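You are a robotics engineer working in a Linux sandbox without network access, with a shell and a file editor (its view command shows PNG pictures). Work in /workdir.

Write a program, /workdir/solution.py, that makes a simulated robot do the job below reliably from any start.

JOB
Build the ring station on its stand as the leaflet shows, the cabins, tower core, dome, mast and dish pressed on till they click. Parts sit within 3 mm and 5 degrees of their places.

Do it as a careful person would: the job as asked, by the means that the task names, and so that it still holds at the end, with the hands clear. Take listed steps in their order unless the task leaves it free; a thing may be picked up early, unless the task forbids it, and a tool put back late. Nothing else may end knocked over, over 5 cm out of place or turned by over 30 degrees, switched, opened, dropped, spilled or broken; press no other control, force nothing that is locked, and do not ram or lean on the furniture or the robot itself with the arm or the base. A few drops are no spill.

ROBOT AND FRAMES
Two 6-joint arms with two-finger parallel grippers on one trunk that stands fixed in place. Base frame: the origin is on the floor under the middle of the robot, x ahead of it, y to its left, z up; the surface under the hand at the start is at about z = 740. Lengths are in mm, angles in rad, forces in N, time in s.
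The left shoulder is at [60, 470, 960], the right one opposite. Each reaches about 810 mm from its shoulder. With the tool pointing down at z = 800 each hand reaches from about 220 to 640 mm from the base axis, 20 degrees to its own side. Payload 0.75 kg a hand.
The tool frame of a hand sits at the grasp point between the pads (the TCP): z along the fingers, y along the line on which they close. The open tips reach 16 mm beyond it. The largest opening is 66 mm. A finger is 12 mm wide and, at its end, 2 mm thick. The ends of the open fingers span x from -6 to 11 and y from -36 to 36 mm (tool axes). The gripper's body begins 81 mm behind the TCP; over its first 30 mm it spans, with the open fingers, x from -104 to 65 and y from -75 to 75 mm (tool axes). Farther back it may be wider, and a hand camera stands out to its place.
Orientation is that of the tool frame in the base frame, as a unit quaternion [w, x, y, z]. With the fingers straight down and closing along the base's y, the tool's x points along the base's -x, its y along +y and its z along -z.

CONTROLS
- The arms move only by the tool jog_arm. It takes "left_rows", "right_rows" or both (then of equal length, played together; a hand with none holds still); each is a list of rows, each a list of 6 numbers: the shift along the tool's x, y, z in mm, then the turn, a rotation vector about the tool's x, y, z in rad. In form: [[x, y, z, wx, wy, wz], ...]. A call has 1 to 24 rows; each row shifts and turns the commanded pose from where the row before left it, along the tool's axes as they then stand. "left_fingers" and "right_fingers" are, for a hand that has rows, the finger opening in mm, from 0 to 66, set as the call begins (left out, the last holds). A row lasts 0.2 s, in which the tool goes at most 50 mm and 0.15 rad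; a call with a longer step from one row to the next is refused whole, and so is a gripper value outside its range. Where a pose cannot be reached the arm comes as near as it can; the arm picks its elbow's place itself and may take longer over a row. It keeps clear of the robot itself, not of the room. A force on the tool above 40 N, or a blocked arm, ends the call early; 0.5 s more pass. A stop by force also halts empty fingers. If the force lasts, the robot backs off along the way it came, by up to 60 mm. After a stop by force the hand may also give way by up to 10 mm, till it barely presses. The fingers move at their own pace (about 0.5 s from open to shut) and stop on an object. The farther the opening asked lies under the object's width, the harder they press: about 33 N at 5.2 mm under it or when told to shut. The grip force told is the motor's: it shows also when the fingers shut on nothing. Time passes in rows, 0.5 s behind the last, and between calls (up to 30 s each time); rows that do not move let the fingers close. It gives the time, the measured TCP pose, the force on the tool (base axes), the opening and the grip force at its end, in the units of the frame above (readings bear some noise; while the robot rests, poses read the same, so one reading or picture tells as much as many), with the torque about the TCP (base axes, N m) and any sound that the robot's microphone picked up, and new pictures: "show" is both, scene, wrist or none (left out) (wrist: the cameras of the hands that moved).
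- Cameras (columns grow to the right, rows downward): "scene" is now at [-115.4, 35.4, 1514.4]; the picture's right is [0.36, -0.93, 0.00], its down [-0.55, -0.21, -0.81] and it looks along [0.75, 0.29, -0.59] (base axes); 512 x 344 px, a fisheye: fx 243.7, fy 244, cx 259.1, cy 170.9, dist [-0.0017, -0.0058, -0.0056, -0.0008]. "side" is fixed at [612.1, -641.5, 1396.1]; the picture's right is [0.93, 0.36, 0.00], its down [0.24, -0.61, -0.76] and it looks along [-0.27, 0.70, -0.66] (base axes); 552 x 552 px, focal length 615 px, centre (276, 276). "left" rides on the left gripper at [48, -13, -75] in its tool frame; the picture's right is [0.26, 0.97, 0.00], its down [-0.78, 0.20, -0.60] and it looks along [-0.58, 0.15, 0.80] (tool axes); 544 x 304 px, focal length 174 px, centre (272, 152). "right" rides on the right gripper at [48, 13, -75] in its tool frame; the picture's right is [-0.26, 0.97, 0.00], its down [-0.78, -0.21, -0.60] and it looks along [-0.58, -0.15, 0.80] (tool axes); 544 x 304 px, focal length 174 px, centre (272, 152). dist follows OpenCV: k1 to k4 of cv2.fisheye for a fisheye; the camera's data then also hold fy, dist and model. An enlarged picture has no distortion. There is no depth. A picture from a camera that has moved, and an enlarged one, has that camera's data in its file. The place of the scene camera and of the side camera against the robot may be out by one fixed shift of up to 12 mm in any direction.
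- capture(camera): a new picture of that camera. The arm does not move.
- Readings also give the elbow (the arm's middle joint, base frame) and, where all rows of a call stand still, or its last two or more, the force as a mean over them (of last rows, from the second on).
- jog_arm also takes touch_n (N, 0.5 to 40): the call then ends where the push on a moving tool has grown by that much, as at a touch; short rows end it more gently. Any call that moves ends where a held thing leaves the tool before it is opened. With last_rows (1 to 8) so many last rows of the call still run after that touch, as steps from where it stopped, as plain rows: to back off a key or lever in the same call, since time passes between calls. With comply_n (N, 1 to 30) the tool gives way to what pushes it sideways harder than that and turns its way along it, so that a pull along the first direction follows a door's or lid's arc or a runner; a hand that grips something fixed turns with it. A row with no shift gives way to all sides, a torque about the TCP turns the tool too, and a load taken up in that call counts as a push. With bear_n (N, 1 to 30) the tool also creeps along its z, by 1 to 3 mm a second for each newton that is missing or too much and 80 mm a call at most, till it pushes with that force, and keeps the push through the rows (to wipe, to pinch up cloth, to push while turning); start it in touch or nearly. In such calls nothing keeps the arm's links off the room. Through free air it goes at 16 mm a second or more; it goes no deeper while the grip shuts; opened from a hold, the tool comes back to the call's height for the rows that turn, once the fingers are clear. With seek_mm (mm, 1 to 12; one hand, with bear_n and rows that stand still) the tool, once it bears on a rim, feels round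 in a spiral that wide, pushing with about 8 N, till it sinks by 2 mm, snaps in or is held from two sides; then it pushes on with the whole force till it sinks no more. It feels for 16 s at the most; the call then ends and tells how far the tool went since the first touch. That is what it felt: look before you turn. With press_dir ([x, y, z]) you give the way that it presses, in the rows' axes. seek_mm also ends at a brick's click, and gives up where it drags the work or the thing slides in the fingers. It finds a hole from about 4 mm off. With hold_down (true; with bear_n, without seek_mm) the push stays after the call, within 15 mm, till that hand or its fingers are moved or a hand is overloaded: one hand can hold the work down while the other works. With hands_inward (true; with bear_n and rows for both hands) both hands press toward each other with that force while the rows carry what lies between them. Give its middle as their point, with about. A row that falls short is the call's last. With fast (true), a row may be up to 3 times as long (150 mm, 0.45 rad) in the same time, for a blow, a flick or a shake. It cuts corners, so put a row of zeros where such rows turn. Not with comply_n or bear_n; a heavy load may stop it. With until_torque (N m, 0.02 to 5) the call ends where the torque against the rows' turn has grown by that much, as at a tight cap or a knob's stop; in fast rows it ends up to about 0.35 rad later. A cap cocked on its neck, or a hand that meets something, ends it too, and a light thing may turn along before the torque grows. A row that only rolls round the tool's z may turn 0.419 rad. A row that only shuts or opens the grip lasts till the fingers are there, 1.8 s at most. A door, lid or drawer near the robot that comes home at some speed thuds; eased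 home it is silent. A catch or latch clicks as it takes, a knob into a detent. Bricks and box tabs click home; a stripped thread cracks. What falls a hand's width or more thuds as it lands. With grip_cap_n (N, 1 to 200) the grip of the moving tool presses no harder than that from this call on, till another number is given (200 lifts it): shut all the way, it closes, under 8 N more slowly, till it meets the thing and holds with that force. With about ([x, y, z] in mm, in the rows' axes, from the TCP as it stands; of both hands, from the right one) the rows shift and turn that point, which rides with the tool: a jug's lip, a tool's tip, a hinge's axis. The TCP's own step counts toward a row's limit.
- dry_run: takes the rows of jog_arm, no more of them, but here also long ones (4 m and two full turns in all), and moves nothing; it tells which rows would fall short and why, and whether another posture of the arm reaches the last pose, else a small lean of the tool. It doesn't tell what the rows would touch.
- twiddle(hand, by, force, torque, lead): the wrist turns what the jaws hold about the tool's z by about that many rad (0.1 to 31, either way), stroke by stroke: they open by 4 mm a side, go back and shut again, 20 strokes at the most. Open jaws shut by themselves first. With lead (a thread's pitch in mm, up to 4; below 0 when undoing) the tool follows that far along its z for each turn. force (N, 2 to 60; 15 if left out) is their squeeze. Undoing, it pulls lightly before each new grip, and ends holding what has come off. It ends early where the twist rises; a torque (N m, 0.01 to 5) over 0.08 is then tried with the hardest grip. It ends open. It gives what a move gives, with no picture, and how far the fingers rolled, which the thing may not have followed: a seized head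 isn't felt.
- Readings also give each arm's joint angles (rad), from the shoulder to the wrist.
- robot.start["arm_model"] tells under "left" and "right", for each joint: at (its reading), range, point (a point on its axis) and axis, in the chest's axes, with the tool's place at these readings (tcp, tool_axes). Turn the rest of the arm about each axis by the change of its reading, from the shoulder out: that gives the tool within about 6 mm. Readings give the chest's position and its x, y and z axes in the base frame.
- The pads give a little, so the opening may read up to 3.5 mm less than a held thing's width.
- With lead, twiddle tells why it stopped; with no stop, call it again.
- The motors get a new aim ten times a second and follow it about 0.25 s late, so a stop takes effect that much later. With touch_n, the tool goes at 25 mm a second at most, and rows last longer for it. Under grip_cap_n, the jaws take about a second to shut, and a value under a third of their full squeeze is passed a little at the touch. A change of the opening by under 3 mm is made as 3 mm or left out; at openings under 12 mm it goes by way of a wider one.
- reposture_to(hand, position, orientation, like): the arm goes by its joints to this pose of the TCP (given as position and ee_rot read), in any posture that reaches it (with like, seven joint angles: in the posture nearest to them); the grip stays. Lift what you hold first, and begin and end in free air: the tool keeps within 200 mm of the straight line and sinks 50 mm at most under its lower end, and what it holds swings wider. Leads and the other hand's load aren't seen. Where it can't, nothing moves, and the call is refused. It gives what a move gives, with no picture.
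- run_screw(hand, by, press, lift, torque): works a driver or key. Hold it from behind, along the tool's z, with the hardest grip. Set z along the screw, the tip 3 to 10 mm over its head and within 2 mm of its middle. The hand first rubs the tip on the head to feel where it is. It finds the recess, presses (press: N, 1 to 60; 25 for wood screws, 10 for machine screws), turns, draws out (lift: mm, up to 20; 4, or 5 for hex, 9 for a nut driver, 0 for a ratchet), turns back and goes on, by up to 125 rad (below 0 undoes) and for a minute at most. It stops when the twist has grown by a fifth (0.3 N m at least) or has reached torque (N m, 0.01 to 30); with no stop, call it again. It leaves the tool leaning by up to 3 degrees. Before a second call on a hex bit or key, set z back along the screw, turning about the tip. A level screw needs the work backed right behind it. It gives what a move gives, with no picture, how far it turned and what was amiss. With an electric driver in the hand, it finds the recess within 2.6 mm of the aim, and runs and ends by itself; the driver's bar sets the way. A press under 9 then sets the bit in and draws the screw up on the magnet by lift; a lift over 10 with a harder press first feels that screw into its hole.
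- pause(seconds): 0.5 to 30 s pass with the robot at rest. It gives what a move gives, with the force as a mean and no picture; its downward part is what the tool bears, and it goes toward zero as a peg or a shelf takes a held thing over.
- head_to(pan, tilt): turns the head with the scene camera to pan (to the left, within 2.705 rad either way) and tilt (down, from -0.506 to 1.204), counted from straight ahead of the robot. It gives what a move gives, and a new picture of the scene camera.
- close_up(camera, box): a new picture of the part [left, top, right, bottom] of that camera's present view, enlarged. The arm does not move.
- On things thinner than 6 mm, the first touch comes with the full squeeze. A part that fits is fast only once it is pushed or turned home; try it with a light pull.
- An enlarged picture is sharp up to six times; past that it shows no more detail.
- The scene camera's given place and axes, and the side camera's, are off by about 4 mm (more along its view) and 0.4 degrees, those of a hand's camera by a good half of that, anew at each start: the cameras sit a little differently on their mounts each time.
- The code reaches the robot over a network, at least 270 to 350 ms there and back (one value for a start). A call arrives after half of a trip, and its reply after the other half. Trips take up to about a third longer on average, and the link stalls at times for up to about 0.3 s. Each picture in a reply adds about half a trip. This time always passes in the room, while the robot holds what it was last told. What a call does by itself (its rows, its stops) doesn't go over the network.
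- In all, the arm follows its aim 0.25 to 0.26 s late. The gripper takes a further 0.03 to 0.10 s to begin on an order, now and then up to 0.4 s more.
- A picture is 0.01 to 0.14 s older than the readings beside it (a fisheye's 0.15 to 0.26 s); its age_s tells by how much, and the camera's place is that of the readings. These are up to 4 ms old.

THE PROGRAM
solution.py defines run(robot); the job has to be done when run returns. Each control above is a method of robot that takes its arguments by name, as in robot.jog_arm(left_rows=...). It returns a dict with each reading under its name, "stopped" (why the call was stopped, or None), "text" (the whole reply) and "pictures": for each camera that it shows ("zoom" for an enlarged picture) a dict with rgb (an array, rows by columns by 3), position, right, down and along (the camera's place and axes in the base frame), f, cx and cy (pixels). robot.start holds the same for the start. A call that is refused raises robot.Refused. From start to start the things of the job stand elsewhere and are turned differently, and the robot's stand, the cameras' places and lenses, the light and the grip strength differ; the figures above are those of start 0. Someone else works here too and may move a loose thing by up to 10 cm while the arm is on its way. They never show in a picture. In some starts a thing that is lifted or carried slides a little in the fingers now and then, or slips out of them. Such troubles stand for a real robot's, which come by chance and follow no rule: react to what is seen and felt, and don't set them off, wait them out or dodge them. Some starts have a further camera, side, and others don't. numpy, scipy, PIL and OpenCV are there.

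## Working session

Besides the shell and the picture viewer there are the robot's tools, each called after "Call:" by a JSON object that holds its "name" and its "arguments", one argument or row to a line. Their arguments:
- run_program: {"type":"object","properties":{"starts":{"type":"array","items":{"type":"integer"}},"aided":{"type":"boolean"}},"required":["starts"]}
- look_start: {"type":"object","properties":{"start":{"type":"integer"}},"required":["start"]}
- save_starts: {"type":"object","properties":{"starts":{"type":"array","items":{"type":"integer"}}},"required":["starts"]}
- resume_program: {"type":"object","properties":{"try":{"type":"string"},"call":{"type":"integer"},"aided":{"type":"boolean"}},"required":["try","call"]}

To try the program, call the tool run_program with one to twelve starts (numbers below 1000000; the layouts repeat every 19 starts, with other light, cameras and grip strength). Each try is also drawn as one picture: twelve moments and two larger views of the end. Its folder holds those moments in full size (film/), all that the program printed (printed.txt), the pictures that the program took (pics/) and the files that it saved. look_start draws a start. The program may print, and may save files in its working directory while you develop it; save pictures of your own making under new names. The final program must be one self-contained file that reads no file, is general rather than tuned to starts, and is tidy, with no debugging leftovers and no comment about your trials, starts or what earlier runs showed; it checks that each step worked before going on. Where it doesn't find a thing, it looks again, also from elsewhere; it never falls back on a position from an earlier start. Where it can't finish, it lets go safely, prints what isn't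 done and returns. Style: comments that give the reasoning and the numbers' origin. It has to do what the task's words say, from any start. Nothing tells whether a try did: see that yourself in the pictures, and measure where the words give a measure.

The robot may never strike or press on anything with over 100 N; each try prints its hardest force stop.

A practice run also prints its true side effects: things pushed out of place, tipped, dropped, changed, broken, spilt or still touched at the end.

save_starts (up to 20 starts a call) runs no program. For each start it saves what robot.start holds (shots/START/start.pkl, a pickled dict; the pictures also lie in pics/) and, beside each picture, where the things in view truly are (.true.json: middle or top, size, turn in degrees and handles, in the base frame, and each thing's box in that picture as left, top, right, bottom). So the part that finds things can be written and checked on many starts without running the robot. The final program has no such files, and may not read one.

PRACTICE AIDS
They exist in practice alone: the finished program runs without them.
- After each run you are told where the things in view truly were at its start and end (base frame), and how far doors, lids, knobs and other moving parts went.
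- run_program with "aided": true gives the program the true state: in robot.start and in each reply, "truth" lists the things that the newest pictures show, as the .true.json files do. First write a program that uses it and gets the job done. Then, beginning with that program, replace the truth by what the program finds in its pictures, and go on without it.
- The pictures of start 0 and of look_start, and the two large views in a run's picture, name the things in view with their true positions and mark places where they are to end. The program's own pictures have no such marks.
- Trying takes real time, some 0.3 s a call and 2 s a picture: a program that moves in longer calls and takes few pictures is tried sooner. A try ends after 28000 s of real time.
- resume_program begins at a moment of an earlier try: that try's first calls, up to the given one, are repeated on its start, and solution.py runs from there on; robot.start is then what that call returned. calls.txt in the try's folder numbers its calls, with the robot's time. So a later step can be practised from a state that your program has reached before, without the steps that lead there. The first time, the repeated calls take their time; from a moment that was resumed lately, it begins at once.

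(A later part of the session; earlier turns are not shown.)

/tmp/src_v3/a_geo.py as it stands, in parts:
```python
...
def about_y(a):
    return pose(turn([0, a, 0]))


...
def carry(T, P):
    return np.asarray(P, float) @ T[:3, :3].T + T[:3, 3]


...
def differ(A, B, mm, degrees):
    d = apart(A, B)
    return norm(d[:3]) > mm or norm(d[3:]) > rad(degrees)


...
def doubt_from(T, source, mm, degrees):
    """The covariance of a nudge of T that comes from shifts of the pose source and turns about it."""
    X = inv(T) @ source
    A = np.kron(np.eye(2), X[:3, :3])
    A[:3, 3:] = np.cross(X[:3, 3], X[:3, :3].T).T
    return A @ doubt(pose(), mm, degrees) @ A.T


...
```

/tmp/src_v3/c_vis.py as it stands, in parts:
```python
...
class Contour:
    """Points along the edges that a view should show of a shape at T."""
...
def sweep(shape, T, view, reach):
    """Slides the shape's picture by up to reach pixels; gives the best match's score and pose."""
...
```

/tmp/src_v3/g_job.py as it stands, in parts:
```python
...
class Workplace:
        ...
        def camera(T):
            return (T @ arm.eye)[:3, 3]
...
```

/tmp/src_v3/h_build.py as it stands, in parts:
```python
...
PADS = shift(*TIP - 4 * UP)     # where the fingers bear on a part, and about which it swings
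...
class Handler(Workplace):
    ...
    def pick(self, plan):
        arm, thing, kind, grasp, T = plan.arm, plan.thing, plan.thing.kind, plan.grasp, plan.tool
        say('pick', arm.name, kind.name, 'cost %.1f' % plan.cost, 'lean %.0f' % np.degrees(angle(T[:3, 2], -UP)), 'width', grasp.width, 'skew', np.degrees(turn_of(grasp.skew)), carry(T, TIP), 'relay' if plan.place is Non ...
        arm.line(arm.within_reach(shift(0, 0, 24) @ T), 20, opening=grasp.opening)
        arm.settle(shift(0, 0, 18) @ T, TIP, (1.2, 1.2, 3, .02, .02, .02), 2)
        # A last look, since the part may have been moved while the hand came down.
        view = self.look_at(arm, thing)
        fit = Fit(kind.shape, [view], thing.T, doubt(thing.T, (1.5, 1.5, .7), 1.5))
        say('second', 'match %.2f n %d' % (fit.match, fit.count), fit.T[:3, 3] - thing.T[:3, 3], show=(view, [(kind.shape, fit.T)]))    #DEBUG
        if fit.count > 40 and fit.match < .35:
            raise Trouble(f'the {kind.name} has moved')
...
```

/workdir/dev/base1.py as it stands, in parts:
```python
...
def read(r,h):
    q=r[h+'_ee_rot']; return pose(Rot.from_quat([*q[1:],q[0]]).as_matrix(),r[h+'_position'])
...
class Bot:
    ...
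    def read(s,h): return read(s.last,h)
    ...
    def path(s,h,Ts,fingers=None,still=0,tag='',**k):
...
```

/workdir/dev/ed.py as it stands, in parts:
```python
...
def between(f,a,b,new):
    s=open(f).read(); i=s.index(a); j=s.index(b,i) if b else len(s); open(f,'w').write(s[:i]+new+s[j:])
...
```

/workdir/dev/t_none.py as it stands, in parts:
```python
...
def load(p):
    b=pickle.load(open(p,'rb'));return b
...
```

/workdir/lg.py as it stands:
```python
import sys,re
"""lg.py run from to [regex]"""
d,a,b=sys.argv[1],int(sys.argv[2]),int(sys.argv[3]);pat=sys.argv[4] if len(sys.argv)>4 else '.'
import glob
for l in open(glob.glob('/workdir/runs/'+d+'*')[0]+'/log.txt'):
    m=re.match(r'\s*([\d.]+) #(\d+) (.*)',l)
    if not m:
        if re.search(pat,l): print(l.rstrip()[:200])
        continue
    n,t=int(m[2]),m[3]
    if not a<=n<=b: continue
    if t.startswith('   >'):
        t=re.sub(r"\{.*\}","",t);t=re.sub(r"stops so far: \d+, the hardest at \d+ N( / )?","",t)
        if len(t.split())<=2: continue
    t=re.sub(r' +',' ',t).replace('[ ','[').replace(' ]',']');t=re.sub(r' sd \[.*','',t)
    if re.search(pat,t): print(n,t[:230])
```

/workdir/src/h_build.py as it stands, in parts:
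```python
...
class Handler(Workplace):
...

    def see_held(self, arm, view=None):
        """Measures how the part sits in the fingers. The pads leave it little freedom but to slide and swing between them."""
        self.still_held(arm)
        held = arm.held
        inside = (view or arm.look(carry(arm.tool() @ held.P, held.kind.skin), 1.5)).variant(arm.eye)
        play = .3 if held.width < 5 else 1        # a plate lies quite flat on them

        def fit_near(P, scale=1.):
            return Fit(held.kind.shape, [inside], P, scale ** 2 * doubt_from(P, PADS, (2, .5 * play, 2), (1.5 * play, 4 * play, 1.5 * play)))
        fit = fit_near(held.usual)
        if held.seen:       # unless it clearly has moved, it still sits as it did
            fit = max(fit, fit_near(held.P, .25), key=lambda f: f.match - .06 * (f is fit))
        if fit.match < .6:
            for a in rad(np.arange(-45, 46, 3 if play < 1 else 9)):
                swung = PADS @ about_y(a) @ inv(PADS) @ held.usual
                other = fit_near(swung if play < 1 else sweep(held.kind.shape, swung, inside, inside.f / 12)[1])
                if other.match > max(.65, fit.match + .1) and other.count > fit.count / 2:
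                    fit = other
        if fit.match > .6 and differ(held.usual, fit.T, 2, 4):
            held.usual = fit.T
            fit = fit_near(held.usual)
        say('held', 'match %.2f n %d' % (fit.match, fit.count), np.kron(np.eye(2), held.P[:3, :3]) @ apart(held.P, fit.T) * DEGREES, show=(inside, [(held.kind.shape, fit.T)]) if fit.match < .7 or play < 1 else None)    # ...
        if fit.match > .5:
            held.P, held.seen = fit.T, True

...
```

```bash
cd /workdir; python3 lg.py 027_start3 630 722 | grep -v "placed\|station" | cut -c1-170;  python3 lg.py 027_start3 815 1091 | grep -v "placed [sc]" | cut -c1-150 | head -120
```

```text
630  > reposture_to heard: snap
630 pressed 20 [-0.14 -0.42 -0.26 -0.27 -0.53 0.66] [4.6 5.7 20.4]
631 relaxed [-0.18 -0.39 -0.32 -0.21 -0.58 0.91] [0.6 -2. 6.1] true [0.2 0.2 -0.4] t 1
634 == checkpoint mast 11 cpu 52
638 inspect mast match 0.80 n 338 [0.28 -0.4 -1.35] tilt 97.0
638 pick right mast cost 13.5 lean 8 width 9.6 skew [34.19 0. 3.59] [416.23 -218.58 746.5] 
641 second match 0.79 n 348 [-0.1 0.22 0.28]
645 at grasp [0.52 0.13 0.23 -0.01 -0.07 -0.33] [-1.1 -0.7 3.1]
646 gripped 12.2
648 TROUBLE the mast was not caught
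666 == checkpoint mast 11 cpu 63
670 inspect mast match 0.72 n 307 [-0.16 -0.07 -0.85] tilt 95.1
670 pick right mast cost 17.0 lean 15 width 9.6 skew [34.19 0. 3.59] [411.22 -213.92 746.98] relay
673 second match 0.75 n 289 [-0.09 -0.14 -0.14]
677 at grasp [0.9 0.1 0.19 0.39 -0.18 -0.24] [-7.6 -4.4 2.4]
678 gripped 12.3
680 TROUBLE the mast was not caught
698 == checkpoint mast 11 cpu 73
703 inspect mast match 0.79 n 417 [-0.36 -0.71 -0.89] tilt 96.1
703 pick right mast cost 16.2 lean 28 width 9.6 skew [34.19 0. 3.59] [408.66 -214.36 747.54] 
706 second match 0.82 n 407 [-0.04 0.02 0.23]
710 at grasp [-1.9 -1.1 -0.09 -0.08 0.86 0.33] [1.4 0.5 6.3]
711 gripped 8.4
713 tray match 0.84 n 179 [4.08 -0.3 -0.37 -0.27 0.01 -0.42]
714 held match 0.74 n 279 [-0.08 0.15 -0.11 0.11 4.23 0.05] true [-0.1 -1.6 1.4] t 93
717 held match 0.77 n 278 [-0.01 0.01 -0.15 0.02 -0.08 0.03] true [-0.1 0.7 -1.5] t 2
815 relaxed [0.1 -0.05 -0.4 -0.06 -0.09 -0.13] [0.7 0.5 5.7] true [-0.4 -0.4 1.1] t 0
818 station match 0.82 n 239 [0.06 -0.12 -0.23 0.09 0.11 -0.07]
818 placed panel match 0.81 n 417 [0.36 0.46 -0.18 3.31 2.74 -0.77] true [-0.5 0. 1.] t 0
818 == checkpoint panel 14 cpu 87
822 inspect panel match 0.96 n 113 [-11.38 -1.16 -0.79] tilt 6.0
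822 pick right panel cost 1.3 lean 15 width 3 skew [0. 0. 0.] [491.09 -282.41 812.09] 
825 second match 0.80 n 239 [9.01 -1.2 0.67]
828 at grasp [-0.58 -0. 0.22 0.08 0.11 0.07] [2.2 0.6 3.4]
829 gripped 2.0
831 tray match 0.44 n 278 [-4.78 -2.93 2.46 -0.68 0.32 -0.42]
831 tray raised match 0.62 n 236 [-4.64 -1.4 16.44 -3.94 -4.57 -0.17]
834 TROUBLE the tray came up with the panel
847 station match 0.70 n 304 [-0.18 -1.02 -0.69 0.09 0.38 0.07]
852 station match 0.66 n 317 [0.92 -0.63 -0.49 0.03 -0.06 -0.02]
852 placed panel match 0.67 n 804 [-0.75 -0.11 0.14 -0.02 0.61 -0.97] true [-0.5 0. 1.] t 0
852 placed dish clicked match 0.62 n 363 [0.07 0.05 -0.01 -0.26 0.4 0.15] true [-0.5 0. 1.] t 0
852 == checkpoint panel 14 cpu 92
856 inspect panel match 0.96 n 113 [2.83 0.46 -1.64] tilt 0.1
856 pick right panel cost 2.5 lean 14 width 3 skew [0. 0. 0.] [495.28 -306.88 811.49] 
859 second match 0.61 n 376 [-1.59 1.56 0.34]
862 at grasp [0.39 0.19 0.33 0.14 -0.2 0.02] [2.7 1. 2.8]
863 gripped 1.8
865 tray match 0.76 n 316 [0.58 -0.65 0.25 0.04 -0.36 0.13]
866 held match 0.68 n 135 [3.9 2.2 -0.34 -1.71 2.08 -0.72] true [0. -0.5 4.3] t 0
870 held match 0.65 n 134 [-0.19 -0.05 -0.14 0.02 -0.26 0.04] true [-1.3 -1.3 1.4] t 1
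871 station match 0.74 n 155 [-0.28 -0.5 -0.12 0.06 0.08 0.1]
877 held match 0.70 n 135 [-0.06 0.05 0. -0.05 -0.06 0.02] true [-1.4 -2.4 1.5] t 3
877 station match 0.74 n 150 [0.09 -0.19 -0.35 -0.11 0.01 -0.09]
877 miss [-0.67 -0.19 -1.04 -0.16 -0.04 0.]
881 lined up [-0.08 0.88 0.05 -0.13 -0.02 -0.04] true [-0.8 -2.3 2.1] t 3
882 lowered 13.0 [-0.61 -0.05 -13.82 -0.32 -0.01 0.04] [-3.2 -5.9 1.1]
883 lowered 10.5 [-1.36 -0.87 -13. -0.47 0.1 0.08] [0.1 -0.3 2.6]
884 lowered 7.5 [-0.98 -0.58 -10.45 -0.31 -0.01 0.08] [-3.2 -4.4 3.7]
885 pushed 3 [-1.24 -0.79 -10.31 -0.36 0.03 0.09] [-2.8 -3.7 7.2]
886 pushed 6 [-1.18 -0.62 -10.33 -0.26 0.06 0.14] [-5.1 -7. 7.7]
892 held match 0.61 n 131 [-0.22 -0.23 -0.19 0.16 -0.17 0.07] true [-0.9 -2.3 2.2] t 3
892 station match 0.72 n 153 [-0.05 -0.07 -0.13 -0.11 0.07 -0.08]
892 miss [0.96 0.02 -0.32 0.03 -0.33 -0.07]
895 lined up [0.1 0.16 -0.77 0.29 -0.36 -0.12] true [-0.7 -2.3 2.1] t 3
896 lowered 13.0 [-0.14 0.23 -11.08 0.53 -0.34 -0.17] [-5.7 -9.9 -0.3]
897 lowered 10.5 [-0.14 0.24 -10.99 0.53 -0.34 -0.17] [1.6 1.4 3.3]
898 lowered 7.5 [-1.1 -0.05 -10.22 -0.04 0.03 0.07] [11. 15.4 0.]
899 pushed 3 [-0.99 -0.1 -10.01 -0.07 0.02 0.18] [3.6 5.4 9.9]
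900 pushed 6 [-1.2 -0.69 -9.88 -0.28 0.04 0.26] [6.5 9.6 14.9]
904 station match 0.71 n 158 [-0.1 -0.28 -0.43 -0. 0.2 0.01]
909 held match 0.69 n 130 [-0.44 0.02 -0.09 -0.02 -0.34 0.02] true [-1.3 -2.8 1.9] t 3
909 station match 0.72 n 153 [0.46 0.12 -0.08 -0.17 -0.06 -0.14]
909 miss [-1.29 1.27 -1.68 0.57 -0.05 -0.04]
913 held match 0.62 n 130 [-0.14 0.13 -0.16 -0.12 -0.2 0.03] true [-1. -2.1 2.1] t 3
913 station match 0.71 n 153 [0.26 0.31 -0.13 -0.07 -0.03 -0.1]
913 miss [-0.28 0.54 -0.75 0.39 0.06 0.17]
916 lined up [-0.3 0.01 -0.09 0.03 0.1 0.24] true [-1. -2.3 2.1] t 3
917 lowered 13.0 [-0.27 -0.05 -14.2 0.03 0.09 0.24] [0. -2.8 2.6]
918 lowered 10.5 [-0.01 -0.55 -11.3 0. 0.01 -0.08] [-6.1 -8.7 1.6]
919 lowered 7.5 [-0.87 -0.93 -11.29 -0.17 0.04 -0.07] [5.3 7.6 10.9]
920 pushed 3 [-0.94 -1.09 -11.26 -0.24 0.06 0.06] [-2.3 -3.9 7.3]
921 pushed 6 [-0.23 -0.86 -11.08 -0.22 0.05 0.02] [-4. -5.9 7.3]
927 held match 0.68 n 130 [-0.11 0.08 0.01 -0.07 -0.1 -0.] true [-1. -1.8 1.3] t 3
927 station match 0.73 n 157 [0.11 0.14 0.05 -0.1 0.12 -0.1]
927 miss [-0.03 1.26 0.66 -0.07 -0.31 -0.21]
931 lined up [0.65 0.51 0.77 0.08 -0. -0.17] true [-1.2 -2.6 1.9] t 3
932 lowered 13.0 [0.36 -0.35 -13.61 -0.09 0.05 -0.14] [-2.1 -2.5 2.1]
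933 lowered 10.5 [0.16 -0.52 -11.01 -0.01 0.06 -0.14] [-5.9 -7.9 1.8]
934 lowered 7.5 [-0.62 -1.37 -11. -0.19 0.2 -0.1] [0.4 0.7 5.4]
935 pushed 3 [-0.59 -1.6 -10.89 -0.27 0.15 -0.06] [-2.6 -5.2 5.2]
936 pushed 6 [-0.28 -1.37 -10.9 -0.26 0.02 -0.02] [-4.1 -5.4 8.1]
940 station match 0.69 n 153 [-0.16 0.41 -0.58 -0.03 0.19 -0.19]
945 held match 0.67 n 128 [-0.1 -0.24 -0.07 0.18 -0.1 0.06] true [-1.1 -2.4 1.2] t 3
945 station match 0.72 n 150 [0.47 -0.53 0.11 -0.04 -0.14 0.11]
945 miss [0.43 -0.22 -1.32 0.16 -0.04 0.07]
949 lined up [-0.8 0.29 -0.54 0.43 0.09 -0.07] true [-1.1 -2. 1.5] t 3
950 lowered 13.0 [-0.06 1.14 -12.45 0.66 -0.08 -0.08] [-6. -10.2 0.3]
951 lowered 10.5 [0.63 1.23 -10.32 0.86 -0.35 -0.09] [-8.3 -13.4 1.8]
952 lowered 7.5 [-0.44 0.01 -10.41 0.3 0.05 0.05] [8.2 11.9 0.5]
953 pushed 3 [-0.62 -0.32 -10.26 -0.17 0.2 0.15] [5.8 8.5 11.7]
954 pushed 6 [-0.38 -0.39 -10.28 -0.22 0.11 0.19] [-5.4 -7.2 8.]
960 held match 0.79 n 128 [-0.27 -0.01 -0.17 -0. -0.23 0.05] true [-1.5 -1.9 1.5] t 3
960 station match 0.73 n 154 [0.24 -0.39 0.34 -0.1 0.03 0.07]
960 miss [0.18 1.6 -0.07 0.56 -0.21 0.24]
964 held match 0.75 n 126 [-0.17 -0.02 -0.06 0.01 -0.16 0.03] true [-1. -2.2 2.3] t 3
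964 station match 0.67 n 149 [0.32 -0.2 0.28 -0.03 0.05 0.06]
964 miss [0.7 1.38 0.75 0.57 -0.25 -0.12]
968 held match 0.67 n 123 [-0.29 -0.2 -0.54 0.18 -0.41 0.14] true [-1.1 -2.5 1.2] t 3
968 station match 0.72 n 155 [0.46 -0.42 0.11 -0.09 -0. 0.11]
968 miss [-0.26 0.22 -0.88 0.63 -0.32 0.42]
972 lined up [0.01 1.05 -0.36 0.37 0.03 -0.07] true [-1.6 -2.4 0.8] t 2
973 lowered 13.0 [0.39 0.84 -11.64 0.36 -0.15 0.02] [-7.3 -10. 0.6]
974 lowered 10.5 [-0.16 0.12 -11.53 0.21 -0.04 0.05] [-1.5 -3.4 3.]
975 lowered 7.5 [-0.98 -0.99 -11.6 -0.02 0.12 0.09] [-0.9 -1.3 6.5]
976 pushed 3 [-1.18 -1.18 -11.47 -0.22 0.26 0.14] [6.3 8.4 11.1]
977 pushed 6 [-0.42 -0.92 -11.48 -0.22 0.01 0.22] [-0.6 -0.3 9.3]
981 station match 0.72 n 170 [0.19 -0.15 -0.53 -0.08 0.05 0.11]
986 held match 0.63 n 123 [0.06 0.03 0.05 -0.02 0.06 0.] true [-0.6 -1.5 1.2] t 2
986 station match 0.71 n 158 [0.19 -0.29 0.2 0.01 0.13 -0.02]
986 miss [0.27 0.25 0.77 -0.03 0.08 -0.11]
990 lined up [-0.5 0.46 -0.32 0.03 0.27 -0.05] true [-1.2 -2.4 0.7] t 2
991 lowered 13.0 [-0.72 -0.68 -13.78 -0.24 0.34 0.03] [2.6 2.6 3.]
992 lowered 10.5 [0.94 1.19 -11.55 0.21 -0.11 0.02] [-7.5 -10.2 2.5]
993 lowered 7.5 [-0.23 0. -11.42 -0.06 0.09 0.08] [-4.8 -6.2 5.3]
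994 pushed 3 [-0.5 -0.08 -11.12 -0.05 0.05 0.11] [-4.7 -6.8 4.6]
995 pushed 6 [-0.56 -0.16 -10.92 -0.1 -0.03 0.18] [4.1 5.1 13.1]
1001 held match 0.68 n 127 [0.09 0.22 0.02 -0.16 0.07 -0.05] true [-0.7 -1.8 2.9] t 2
1001 station match 0.70 n 143 [0.44 -0.3 0.18 -0.17 0.06 -0.02]
1001 miss [-0.34 0.21 -0.56 -0.41 0.04 0.25]
1005 lined up [0.88 -0.51 1.01 -0.44 -0.2 -0.08] true [-1.7 -1.5 1.] t 2
1006 lowered 10.5 [0.74 0.11 -11.48 -0.24 -0.2 -0.1] [-5.6 -6.6 3.6]
1007 lowered 7.5 [0.63 -0. -11.48 -0.27 -0.18 -0.1] [-7.2 -10.3 5.4]
1008 pushed 3 [0.52 0.07 -11.47 -0.2 -0.11 -0.05] [-6.5 -9.1 5.2]
1009 pushed 6 [0.72 0.2 -11.38 -0.06 -0.02 -0.06] [-3.1 -5. 9.3]
1010 TROUBLE the panel would not go on
1018 held match 0.80 n 113 [-1.28 -2.11 -1.22 1.51 -1.25 0.72] true [-0.7 -0.5 3.9] t 2
1019 station match 0.70 n 171 [-0.61 -0.05 -0.44 0.05 0.22 0.06]
1025 held match 0.70 n 112 [-0.03 -0.01 -0.11 -0.01 -0.03 0.03] true [0. -2.2 0.7] t 1
1025 station match 0.70 n 149 [0.28 -0.19 0.04 -0.15 -0.09 -0.05]
1025 miss [0.01 0.64 0.05 0.44 -0.4 0.12]
1029 lined up [0.26 1.16 0.74 0.64 -0.53 0.12] true [0.2 -1.8 -0.3] t 1
1030 lowered 13.0 [-0.34 0.06 -13.84 0.43 -0.38 0.14] [1.9 0.8 3.6]
1031 lowered 10.5 [-0.39 -0.06 -10.93 0.34 -0.27 0.09] [2.8 6.9 4.]
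1032 lowered 7.5 [-0.16 -0.78 -10.21 0.16 -0.29 0.14] [1.6 2.5 3.5]
1033 pushed 3 [0.28 -0.9 -6.18 0.07 -0.16 0.06] [6.3 8.7 5.9]
```

```bash
cd /workdir; D=runs/027_start3/dbg; ls $D | awk '$0>="0856" && $0<="1026"' | grep jpg | tr '\n' ' '; python3 mont.py /tmp/m.png 2 760 $D/0822_inspect.jpg $D/0856_inspect.jpg $D/0866_held.jpg $D/0877_held.jpg $D/0877_station.jpg $D/1018_held.jpg; cat mont.py dev/t_panel3.py dev/dv.py dev/rec.py
```

```text
0856_inspect.jpg 0859_second.jpg 0865_tray.jpg 0866_held.jpg 0870_held.jpg 0871_station.jpg 0877_held.jpg 0877_station.jpg 0892_held.jpg 0892_station.jpg 0904_station.jpg 0909_held.jpg 0909_station.jpg 0913_held.jpg 0913_station.jpg 0927_held.jpg 0927_station.jpg 0940_station.jpg 0945_held.jpg 0945_station.jpg 0960_held.jpg 0960_station.jpg 0964_held.jpg 0964_station.jpg 0968_held.jpg 0968_station.jpg 0981_station.jpg 0986_held.jpg 0986_station.jpg 1001_held.jpg 1001_station.jpg 1018_held.jpg 1019_station.jpg 1025_held.jpg 1025_station.jpg import sys, cv2, numpy as np
def mont(files,out,cols=2,size=None):
    ims=[cv2.imread(f) if isinstance(f,str) else f for f in files]
    if size: ims=[cv2.resize(i,None,fx=size/max(i.shape[:2]),fy=size/max(i.shape[:2]),interpolation=cv2.INTER_AREA) for i in ims]
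    h=max(i.shape[0] for i in ims); w=max(i.shape[1] for i in ims)
    rows=(len(ims)+cols-1)//cols
    M=np.zeros((rows*h,cols*w,3),np.uint8)
    for k,i in enumerate(ims):
        M[(k//cols)*h:(k//cols)*h+i.shape[0],(k%cols)*w:(k%cols)*w+i.shape[1]]=i
    cv2.imwrite(out,M)
if __name__=="__main__":
    mont(sys.argv[4:],sys.argv[1],int(sys.argv[2]),int(sys.argv[3]) or None)
from dv import *
import glob,b_models as B
from e_scene import *
os.chdir('/workdir');o=[]
for f in sys.argv[1:]:
    v,items=pickle.load(open(f'runs/{f}.pkl','rb'));S,T=items[-1] if 'station' in f else items[0]
    v.cover=v.cover[:len(fingers(2).tris)].astype(float)
    I=draw(v,[(S,T)],3,1200);u=v.project(carry(T,KINDS['panel'].skin))*3;x=int(np.median(u[:,0]));x=min(max(x,230),I.shape[1]-230)
    o.append(I[:,x-230:x+230])
cv2.imwrite('/tmp/m.png',np.hstack(o))
import sys,pickle,time,os
os.environ.setdefault('OMP_NUM_THREADS','1');os.environ.setdefault('OPENBLAS_NUM_THREADS','1')
sys.path[:0]=['/workdir/src','/workdir']
from c_vis import *
import mont
np.set_printoptions(precision=2,suppress=True,linewidth=200)
NAME={'station stand':'stand','ring segment':'segment','cabin':'cabin','tower core':'core','deck ring':'deck','dome':'dome','mast':'mast','radar dish':'dish','solar panel':'panel'}
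def draw(view,items,up=1,most=900):
    I=cv2.resize(view.rgb[...,::-1],None,fx=up,fy=up,interpolation=cv2.INTER_CUBIC).copy()
    for k,(shape,T) in enumerate(items):
        c=Contour(shape,T,view,most)
        for x,y in (c.u+.5)*up: I[int(y),int(x)]=[(0,255,0),(255,0,255),(0,255,255),(255,255,0)][k%4]
    return I
def nominal(h):
    sg=1 if h=='right' else -1
    R=np.array([[-.257*sg,-.776,-.576],[.966,-.206*sg,-.153*sg],[0,-.596,.803]]);return pose(Rotation.from_matrix(R).as_matrix(),[47.65,12.7*sg,-74.8])
def truth_poses(t):
    k=NAME[t['name']];y=rad(t['yaw']);c=shift(*t['centre'])
    if k=='stand': return [shift(*t['centre'][:2],740)@about_z(y)]
    if k=='segment': return [c@about_z(y+np.pi/2)@shift(8,0,-5)]
    if k=='cabin': return [c@about_z(y+np.pi/2)@shift(0,0,-9)]
    h=t['size'][2]
    if t['tilt']>30: return [c@about_z(y+j*np.pi/12)@about_y(rad(t['tilt']))@shift(0,0,-h/2) for j in (range(24) if k=='mast' else (0,6,12,18))]
    return [c@about_z(y)@shift(0,0,-h/2)]
def compare(things,TT,off=(0,0,0)):
    out=[]
    for t in TT:
        k=NAME[t['name']];c=np.array(t['centre'])
        C=[x for x in things if x.kind.name==k]
        if k=='stand': continue
        if not C: out.append(k+' MISSING');continue
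        x=min(C,key=lambda x:norm(x.centre-c));d=x.centre+off-c;tilt=np.degrees(np.arccos(x.T[2,2]))
        out.append('%s %.2f d%.0f z%.0f t%.0f%s'%(k[:3],getattr(x,'merit',0),norm(d[:2]),d[2],tilt-t['tilt'],' BAD' if norm(d)>7 or abs(tilt-t['tilt'])>15 else ''))
    return '|'.join(out)
"""dev only: wraps the robot, logs calls to calls.log, keeps the last truth"""
import numpy as np, time, pickle, os
class Rec:
    def __init__(s,robot):
        s.r=robot;s.start=robot.start;s.Refused=robot.Refused;s.truth={};s.f=open('log.txt','a');s.t=0;s.n=0;s.take(robot.start)
    def take(s,r):
        if r.get('truth'): s.last_truth=r['truth']
        s.t=r.get('time_s',s.t)
    def say(s,*a):
        print('%6.1f #%d'%(s.t,s.n),*a,file=s.f,flush=True)
    def __getattr__(s,name):
        fn=getattr(s.r,name)
        def call(**k):
            r=fn(**k);s.n+=1;s.take(r)
            if name!='close_up':
                ex=[l for l in r['text'].split('\n') if not l.startswith(('left joints','right joints','left_','right_','time_s','chest','head pan')) and l.strip()]
                if ex: s.say('   >',name,{a:b for a,b in k.items() if 'rows' not in a and a!='show'},' / '.join(ex)[:400])
            return r
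        return call
```

View /tmp/m.png

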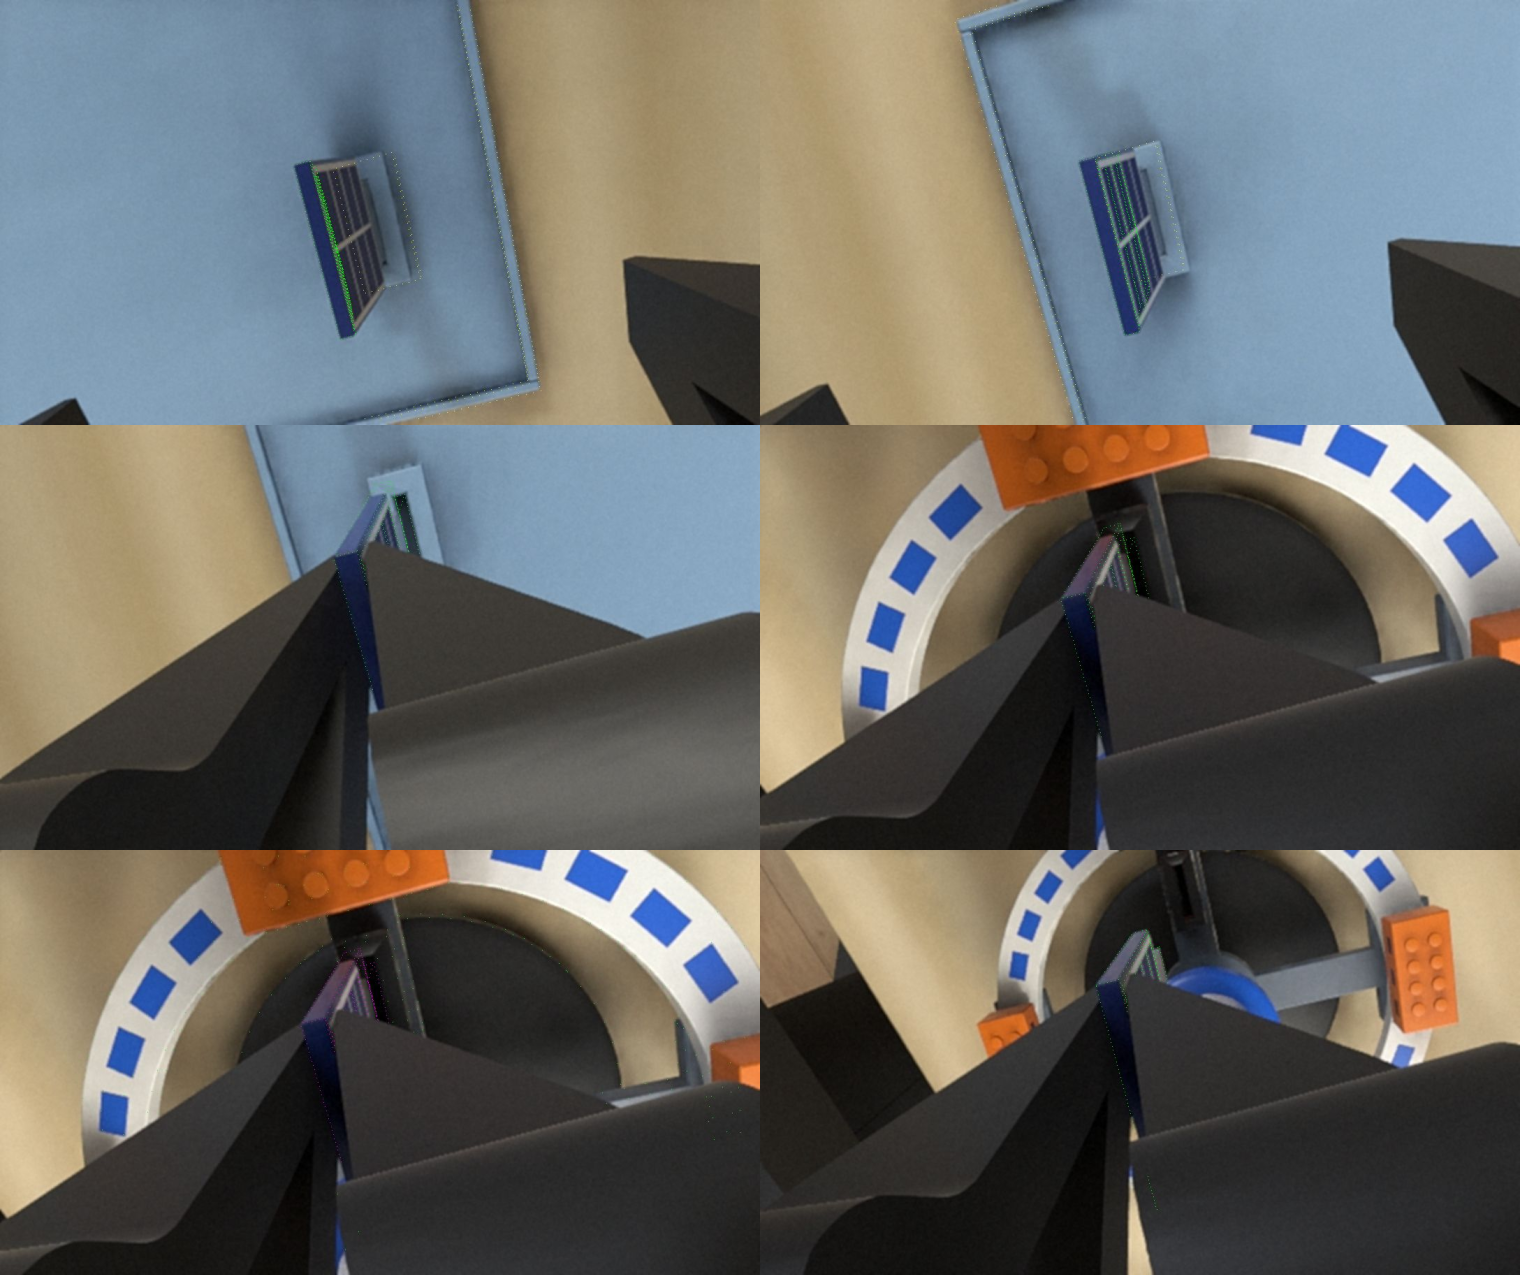

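```bash
cd /workdir/dev; cat > t_hp.py <<'EOF'
from dv import *
import glob,subprocess,re
from h_build import *
os.chdir('/workdir')
for d in sorted(glob.glob('runs/02[67]_start*')):
    last=-99
    for f in sorted(glob.glob(d+'/dbg/*_held.pkl')):
        v,items=pickle.load(open(f,'rb'));S,P=items[0]
        if len(S.ends)!=len(SHAPES['panel'].ends): continue
        n=int(f.split('/')[-1][:4])
        if n-last>25 or '027' in d and n-last>12:
            c=Contour(S,P,v);X=inv(PADS)@P
            s=np.sign(X[1,1]);tab=carry(P,(0,0,0));pin=carry(inv(P),PADS[:3,3])
            print(f[5:-9].replace('/dbg',''),'n',len(c.u),'pinch',pin,'tab y %.2f'%tab[1],'rx %.2f rz %.2f'%(np.degrees(X[1,2]),np.degrees(X[1,0])),'lean %.0f'%np.degrees(np.arctan2(X[0,2],-X[2,2])),'eye',v.camera[:3,3])
            last=n
EOF
python3 t_hp.py; cd ..; for s in 0 8 1; do python3 lg.py 027_start$s 600 2000 | sed -n '/checkpoint panel/,$p' | grep -E "inspect|pick|second|held|lined|pushed|relaxed|TROUBLE|at grasp" | cut -c1-140; done
```

```text
026_start3/0841 n 126 pinch [ 8.69 -0.05 70.28] tab y 1.84 rx -1.60 rz 0.48 lean 14 eye [ 47.72  13.9  -75.49]
026_start3/0870 n 197 pinch [14.29  2.99 69.27] tab y 0.40 rx 0.46 rz 8.02 lean -10 eye [ 47.72  13.9  -75.49]
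026_start6/0852 n 198 pinch [-10.44   2.17  72.44] tab y 1.57 rx -3.80 rz -5.87 lean 12 eye [ 47.25  13.04 -79.76]
027_start0/0678 n 250 pinch [ 0.72  0.22 65.81] tab y -0.33 rx 0.09 rz 0.21 lean 20 eye [ 48.32  11.11 -73.34]
027_start0/0693 n 253 pinch [ 0.73  0.26 65.8 ] tab y -0.41 rx 0.12 rz 0.16 lean 20 eye [ 48.32  11.11 -73.34]
027_start1/0751 n 218 pinch [-0.7   0.1  64.46] tab y 0.02 rx -0.11 rz 0.02 lean 21 eye [ 52.18  12.8  -76.93]
027_start3/0792 n 269 pinch [-0.38 -0.1  64.86] tab y -0.09 rx -0.01 rz 0.04 lean 7 eye [ 47.72  13.9  -75.5 ]
027_start3/0866 n 135 pinch [-8.97  0.06 69.14] tab y 2.20 rx -1.83 rz 0.32 lean 12 eye [ 47.72  13.9  -75.5 ]
027_start3/0892 n 131 pinch [-8.91  0.07 68.99] tab y 1.98 rx -1.67 rz 0.22 lean 13 eye [ 47.72  13.9  -75.5 ]
027_start3/0909 n 130 pinch [-8.96  0.07 69.05] tab y 2.00 rx -1.69 rz 0.20 lean 13 eye [ 47.72  13.9  -75.5 ]
027_start3/0927 n 130 pinch [-8.88  0.06 69.01] tab y 2.22 rx -1.87 rz 0.13 lean 13 eye [ 47.72  13.9  -75.5 ]
027_start3/0945 n 128 pinch [-8.88  0.07 68.97] tab y 1.98 rx -1.69 rz 0.11 lean 13 eye [ 47.72  13.9  -75.5 ]
027_start3/0960 n 128 pinch [-8.89  0.07 68.9 ] tab y 1.96 rx -1.68 rz 0.07 lean 14 eye [ 47.72  13.9  -75.5 ]
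027_start3/0986 n 123 pinch [-8.8  -0.01 68.53] tab y 1.77 rx -1.48 rz -0.06 lean 14 eye [ 47.72  13.9  -75.5 ]
027_start3/1001 n 126 pinch [-8.79 -0.02 68.52] tab y 1.99 rx -1.65 rz -0.05 lean 14 eye [ 47.72  13.9  -75.5 ]
027_start3/1018 n 113 pinch [-8.84  0.08 67.83] tab y -0.12 rx -0.01 rz -0.37 lean 15 eye [ 47.72  13.9  -75.5 ]
027_start3/1043 n 111 pinch [-8.9   0.07 67.88] tab y -0.13 rx -0.00 rz -0.42 lean 15 eye [ 47.72  13.9  -75.5 ]
027_start8/0867 n 211 pinch [ 0.48 -0.08 64.98] tab y 0.11 rx -0.16 rz -0.14 lean 21 eye [ 47.67  12.7  -74.82]
027_start8/0908 n 277 pinch [ 0.24  0.11 65.2 ] tab y -0.05 rx -0.05 rz 0.21 lean 7 eye [ 47.67  12.7  -74.82]
665 inspect panel match 0.86 n 460 [3.53 0.79 -1.05] tilt 3.2
665 pick right panel cost 0.7 lean 21 width 3 skew [0. 0. 0.] [544.57 -279.14 807.29] 
668 second match 0.98 n 224 [5.41 0.07 0.01]
674 at grasp [-0.16 -1.2 0.46 -0.21 0.25 0.13] [1.1 1.6 1.8]
678 held match 0.91 n 250 [0.6 -0.33 0.38 0.16 0.38 -0.17] true [-1.4 -0. 3.3] t 4
682 held match 0.87 n 253 [0.02 -0.02 -0.21 -0.01 -0.09 0.] true [-2.4 0.6 0.7] t 0
689 held match 0.86 n 253 [-0.07 -0.04 0.12 0.02 0. 0.03] true [-1.9 -1. 1.3] t 0
693 held match 0.88 n 253 [-0.01 -0.01 0.06 -0.01 0.02 0.02] true [-1.2 -0.4 2.7] t 0
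697 lined up [0.93 0.57 1.47 -0.19 -0.22 0.11] true [-1.9 -0.5 0.7] t 0
702 pushed 5 [-0.4 -0.03 -0.4 -0.22 -0.36 0.02] [4.7 2. 12.8]
704 relaxed [-0.88 -0.25 -0.46 -0.27 -0.18 0.24] [-0.8 -0.7 8.2] true [-1.8 -0.6 1.3] t 1
712 inspect panel match 0.83 n 466 [1.46 0.13 -1.65] tilt 4.6
712 pick right panel cost 4.5 lean 44 width 32 skew [0. 0. 0.] [553.38 -185.5 812.38] 
715 second match 0.81 n 460 [1.03 -0.47 0.1]
720 at grasp [0.23 -0.6 0.32 -0.65 -0.38 -0.39] [-1.4 -0.9 2.7]
724 held match 0.87 n 474 [0.25 1.14 0.71 -0.98 0.79 -0.5] true [-2.1 -0.9 2.4] t 4
727 held match 0.98 n 472 [-0.16 0.18 -0.57 -0.19 -0.57 -0.07] true [-2. 0.4 0.5] t 0
734 held match 0.88 n 472 [0.2 -0.12 0.08 0. 0.24 0.13] true [-0.5 -0. 0.7] t 0
738 lined up [1.12 0.46 2.37 0.21 -0.35 -0.3] true [-0.1 -0.6 0.5] t 0
741 pushed 3 [0.5 0.25 -6.56 0.11 -0.06 -0.12] [1.5 2.9 3.7]
744 pushed 5 [-0.1 -0.19 -0.37 -0. 0.23 -0.11] [-1.7 -1.4 8.1]
746 relaxed [-0.1 -0.02 -0.44 0.2 0.16 -0.34] [-3.5 -9.1 3.8] true [-0.5 0.2 0.2] t 0
829 inspect panel match 0.98 n 115 [3.9 0.41 -0.97] tilt 4.2
829 pick right panel cost 0.8 lean 22 width 3 skew [0. 0. 0.] [484.51 -345.81 807.37] 
832 second match 0.99 n 476 [8.09 0.24 0.92]
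835 at grasp [-5.69 -1.12 -15.79 -0.25 1.57 -0.39] [-1.5 -0.4 19.4]
835 TROUBLE something keeps the hand from the panel
857 inspect panel match 0.94 n 459 [2.57 0.12 -0.79] tilt 2.1
857 pick right panel cost 0.7 lean 21 width 3 skew [0. 0. 0.] [482.28 -255.51 807.58] 
860 second match 0.98 n 233 [7.96 0.23 0.83]
863 at grasp [-0.37 -0.21 -0.09 -0.06 -0.02 0.1] [-0.9 -0.9 2.1]
867 held match 0.92 n 211 [0.93 0.11 -0.96 -0.1 0.43 -0.19] true [1.4 0.3 1.7] t 2
871 held match 0.88 n 212 [-0.01 0.03 0. -0.02 -0.09 -0.03] true [0.5 -1.2 0.3] t 0
878 held match 0.85 n 212 [-0.1 -0.08 0.07 0.07 -0.03 0.] true [0.6 -1.1 0.3] t 0
882 lined up [0.08 -0.04 -0.37 -0.06 -0.24 -0.23] true [1.2 -0.8 0.5] t 0
889 relaxed [-0.98 -0.43 -0.78 -0.21 -0.27 0.24] [2. 1.3 7.9] true [0.9 -0.6 0.6] t 1
896 inspect panel match 0.97 n 455 [0.7 1.22 -0.18] tilt 2.4
896 pick right panel cost 1.7 lean 8 width 3 skew [0. 0. 0.] [491.88 -341.6 807.85] 
899 second match 0.78 n 460 [-1.66 0.56 0.2]
904 at grasp [-0.35 0.46 0.41 0.12 0.05 0.04] [6.5 0.3 -4.2]
908 held match 0.82 n 277 [-0.5 -0.05 -0.49 -0.03 -0.51 -0.22] true [4.5 0.2 1.] t 2
911 held match 0.83 n 279 [0.04 0.08 0.14 -0.06 0.03 -0.03] true [-0.8 -1.2 -0.8] t 0
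917 held match 0.82 n 277 [-0.12 0.05 -0.05 -0.04 -0.03 -0.02] true [0.9 -0.8 2.2] t 0
921 lined up [0.84 0.74 2.37 0.12 -0.37 -0.15] true [-0.4 -1.8 -0.1] t 0
924 pushed 3 [0.69 -0.91 -5.62 -0.07 -0.21 -0.17] [-1.3 -1.3 4.1]
927 pushed 5 [-1.1 -0.61 -4.38 -0.12 0.14 0.17] [7.7 10. 12.3]
928 pushed 10 [-1.03 -0.91 -3.96 -0.17 0.25 -0.14] [3.4 8.2 15.]
930 relaxed [-0.61 -0.76 -4.09 -0.07 0.18 -0.29] [-2. -3.4 3.4] true [0.2 -2.1 -0.1] t 1
739 inspect panel match 0.97 n 115 [0.99 0.57 -2.39] tilt 0.2
739 pick right panel cost 0.6 lean 21 width 3 skew [0. 0. 0.] [548.69 -287.19 806.01] 
743 second match 0.98 n 125 [-0.08 0.4 0.06]
747 at grasp [0.54 -0.03 0.02 -0.25 0.15 -0.11] [-9.7 -5.5 1.8]
751 held match 0.90 n 218 [0.68 0.02 -1.51 -0.09 0.09 -0.06] true [-0.5 -1.3 5.] t 0
755 held match 0.90 n 220 [-0.06 0.01 -0.06 -0.02 -0.09 -0.01] true [-0. -0.4 1.5] t 1
762 held match 0.86 n 221 [-0.06 -0.05 -0.06 0.03 -0.07 0.02] true [0.1 -0.4 1.2] t 1
766 lined up [0.49 1.61 0.22 0.3 -0.41 -0.21] true [-0.3 -0.5 1.4] t 1
770 pushed 3 [-1.75 -1.22 -10.52 -0.63 -0.04 0.3] [5.7 4.5 9.6]
771 pushed 6 [1.64 0.79 -4.34 0.13 -0.26 -0.24] [-0.6 -0.2 3.4]
774 relaxed [-1.77 -0.27 -0.16 -0.26 0. 0.48] [-2.4 -2.6 5.6] true [0.4 -0.2 1.6] t 1
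782 inspect panel match 0.89 n 459 [1.11 0.1 -0.93] tilt 2.5
782 pick right panel cost 5.2 lean 47 width 32 skew [0. 0. 0.] [552.59 -194.87 813.29] 
786 second match 0.80 n 461 [0.55 0.51 0.15]
791 at grasp [-0.04 -0.25 0.14 -0.22 0.09 -0.14] [-1.9 -0.6 1.1]
795 held match 0.87 n 476 [0.14 0.53 0.23 -0.43 0.75 -0.17] true [-0.6 -1.1 2.2] t 2
798 held match 0.88 n 476 [0.12 0.17 -0.49 -0.16 -0.32 -0.07] true [-0.3 -0.2 0.7] t 0
805 held match 0.86 n 477 [0.31 -0.08 0.01 0.03 0.3 0.09] true [1.2 -1.7 0.8] t 0
809 lined up [0.99 0.22 0.48 -0.25 -0.14 -0.03] true [0.6 -1.1 0.6] t 0
813 pushed 3 [0.24 0.02 -5.57 -0.18 -0.16 -0.1] [1.7 3. 3.1]
817 relaxed [-0.22 -0.5 -0.36 -0.09 -0.09 -0.11] [-5.5 -12.6 3.3] true [0.7 -1.9 0.3] t 0
```

```bash
cd /workdir; cat dev/ed.py; python3 - <<'EOF'
import sys; sys.path.insert(0,'/workdir/dev'); from ed import *
between(H,"        play = .3 if held.width < 5 else 1","        say('held'","""        play = .1 if held.width < 5 else 1        # a plate lies quite flat on them

        def fit_near(P, mm, degrees):
            return Fit(held.kind.shape, [inside], P, doubt_from(P, PADS, (mm, .5 * play, mm), (1.2 * play, degrees, 1.5 * play)))
        # Unless it clearly has moved, it still sits as it did.
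        fit, slid = fit_near(held.usual, 1, .7), fit_near(held.usual, 3, 4)
        if slid.match > fit.match + .06:
            fit = slid
        if fit.match < .6:
            for a in rad(np.arange(-45, 46, 3 if play < 1 else 9)):
                swung = PADS @ about_y(a) @ inv(PADS) @ held.usual
                other = fit_near(swung if play < 1 else sweep(held.kind.shape, swung, inside, inside.f / 12)[1], 2, 4)
                if other.match > max(.65, fit.match + .1) and other.count > fit.count / 2:
                    fit = other
        if fit.match > .6 and differ(held.usual, fit.T, 2, 2):
            held.usual = fit.T if play == 1 else squared(fit.T, held.usual)
            fit = fit_near(held.usual, 1, 1.5)
""")
print(open(H).read()[open(H).read().index('    def see_held'):][:2200])
EOF
```

```text
def sub(f,a,b,n=1):
    s=open(f).read(); assert s.count(a)>=1,(f,a); open(f,'w').write(s.replace(a,b) if n==0 else s.replace(a,b,n))
def between(f,a,b,new):
    s=open(f).read(); i=s.index(a); j=s.index(b,i) if b else len(s); open(f,'w').write(s[:i]+new+s[j:])
GEO,M,V,A,S,P,G,H=['/workdir/src/'+n+'.py' for n in 'a_geo b_models c_vis d_arm e_scene f_plan g_job h_build'.split()]
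    def see_held(self, arm, view=None):
        """Measures how the part sits in the fingers. The pads leave it little freedom but to slide and swing between them."""
        self.still_held(arm)
        held = arm.held
        inside = (view or arm.look(carry(arm.tool() @ held.P, held.kind.skin), 1.5)).variant(arm.eye)
        play = .1 if held.width < 5 else 1        # a plate lies quite flat on them

        def fit_near(P, mm, degrees):
            return Fit(held.kind.shape, [inside], P, doubt_from(P, PADS, (mm, .5 * play, mm), (1.2 * play, degrees, 1.5 * play)))
        # Unless it clearly has moved, it still sits as it did.
        fit, slid = fit_near(held.usual, 1, .7), fit_near(held.usual, 3, 4)
        if slid.match > fit.match + .06:
            fit = slid
        if fit.match < .6:
            for a in rad(np.arange(-45, 46, 3 if play < 1 else 9)):
                swung = PADS @ about_y(a) @ inv(PADS) @ held.usual
                other = fit_near(swung if play < 1 else sweep(held.kind.shape, swung, inside, inside.f / 12)[1], 2, 4)
                if other.match > max(.65, fit.match + .1) and other.count > fit.count / 2:
                    fit = other
        if fit.match > .6 and differ(held.usual, fit.T, 2, 2):
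            held.usual = fit.T if play == 1 else squared(fit.T, held.usual)
            fit = fit_near(held.usual, 1, 1.5)
        say('held', 'match %.2f n %d' % (fit.match, fit.count), np.kron(np.eye(2), held.P[:3, :3]) @ apart(held.P, fit.T) * DEGREES, show=(inside, [(held.kind.shape, fit.T)]) if fit.match < .7 or play < 1 else None)    #DEBUG
        if fit.match > .5:
            held.P, held.seen = fit.T, True

    def see_station(self, arm, view, T, mm, degrees, without=None, insist=False):
        """The station's pose as this picture has it, or None. It takes up what calibration has left of the arm's errors."""
        cover = [(arm.held.kind.shape, view.tool @ arm.held.P)] if arm.held else []
        cover += [(without.kind.shape, T @ without.place)] if without else []
        shape = self.scene.station_without(without) if without else self.scene.station
        cov = doubt(T, (mm, mm, .7), (.15, .15, degrees)) + doubt_from(T, vie
```

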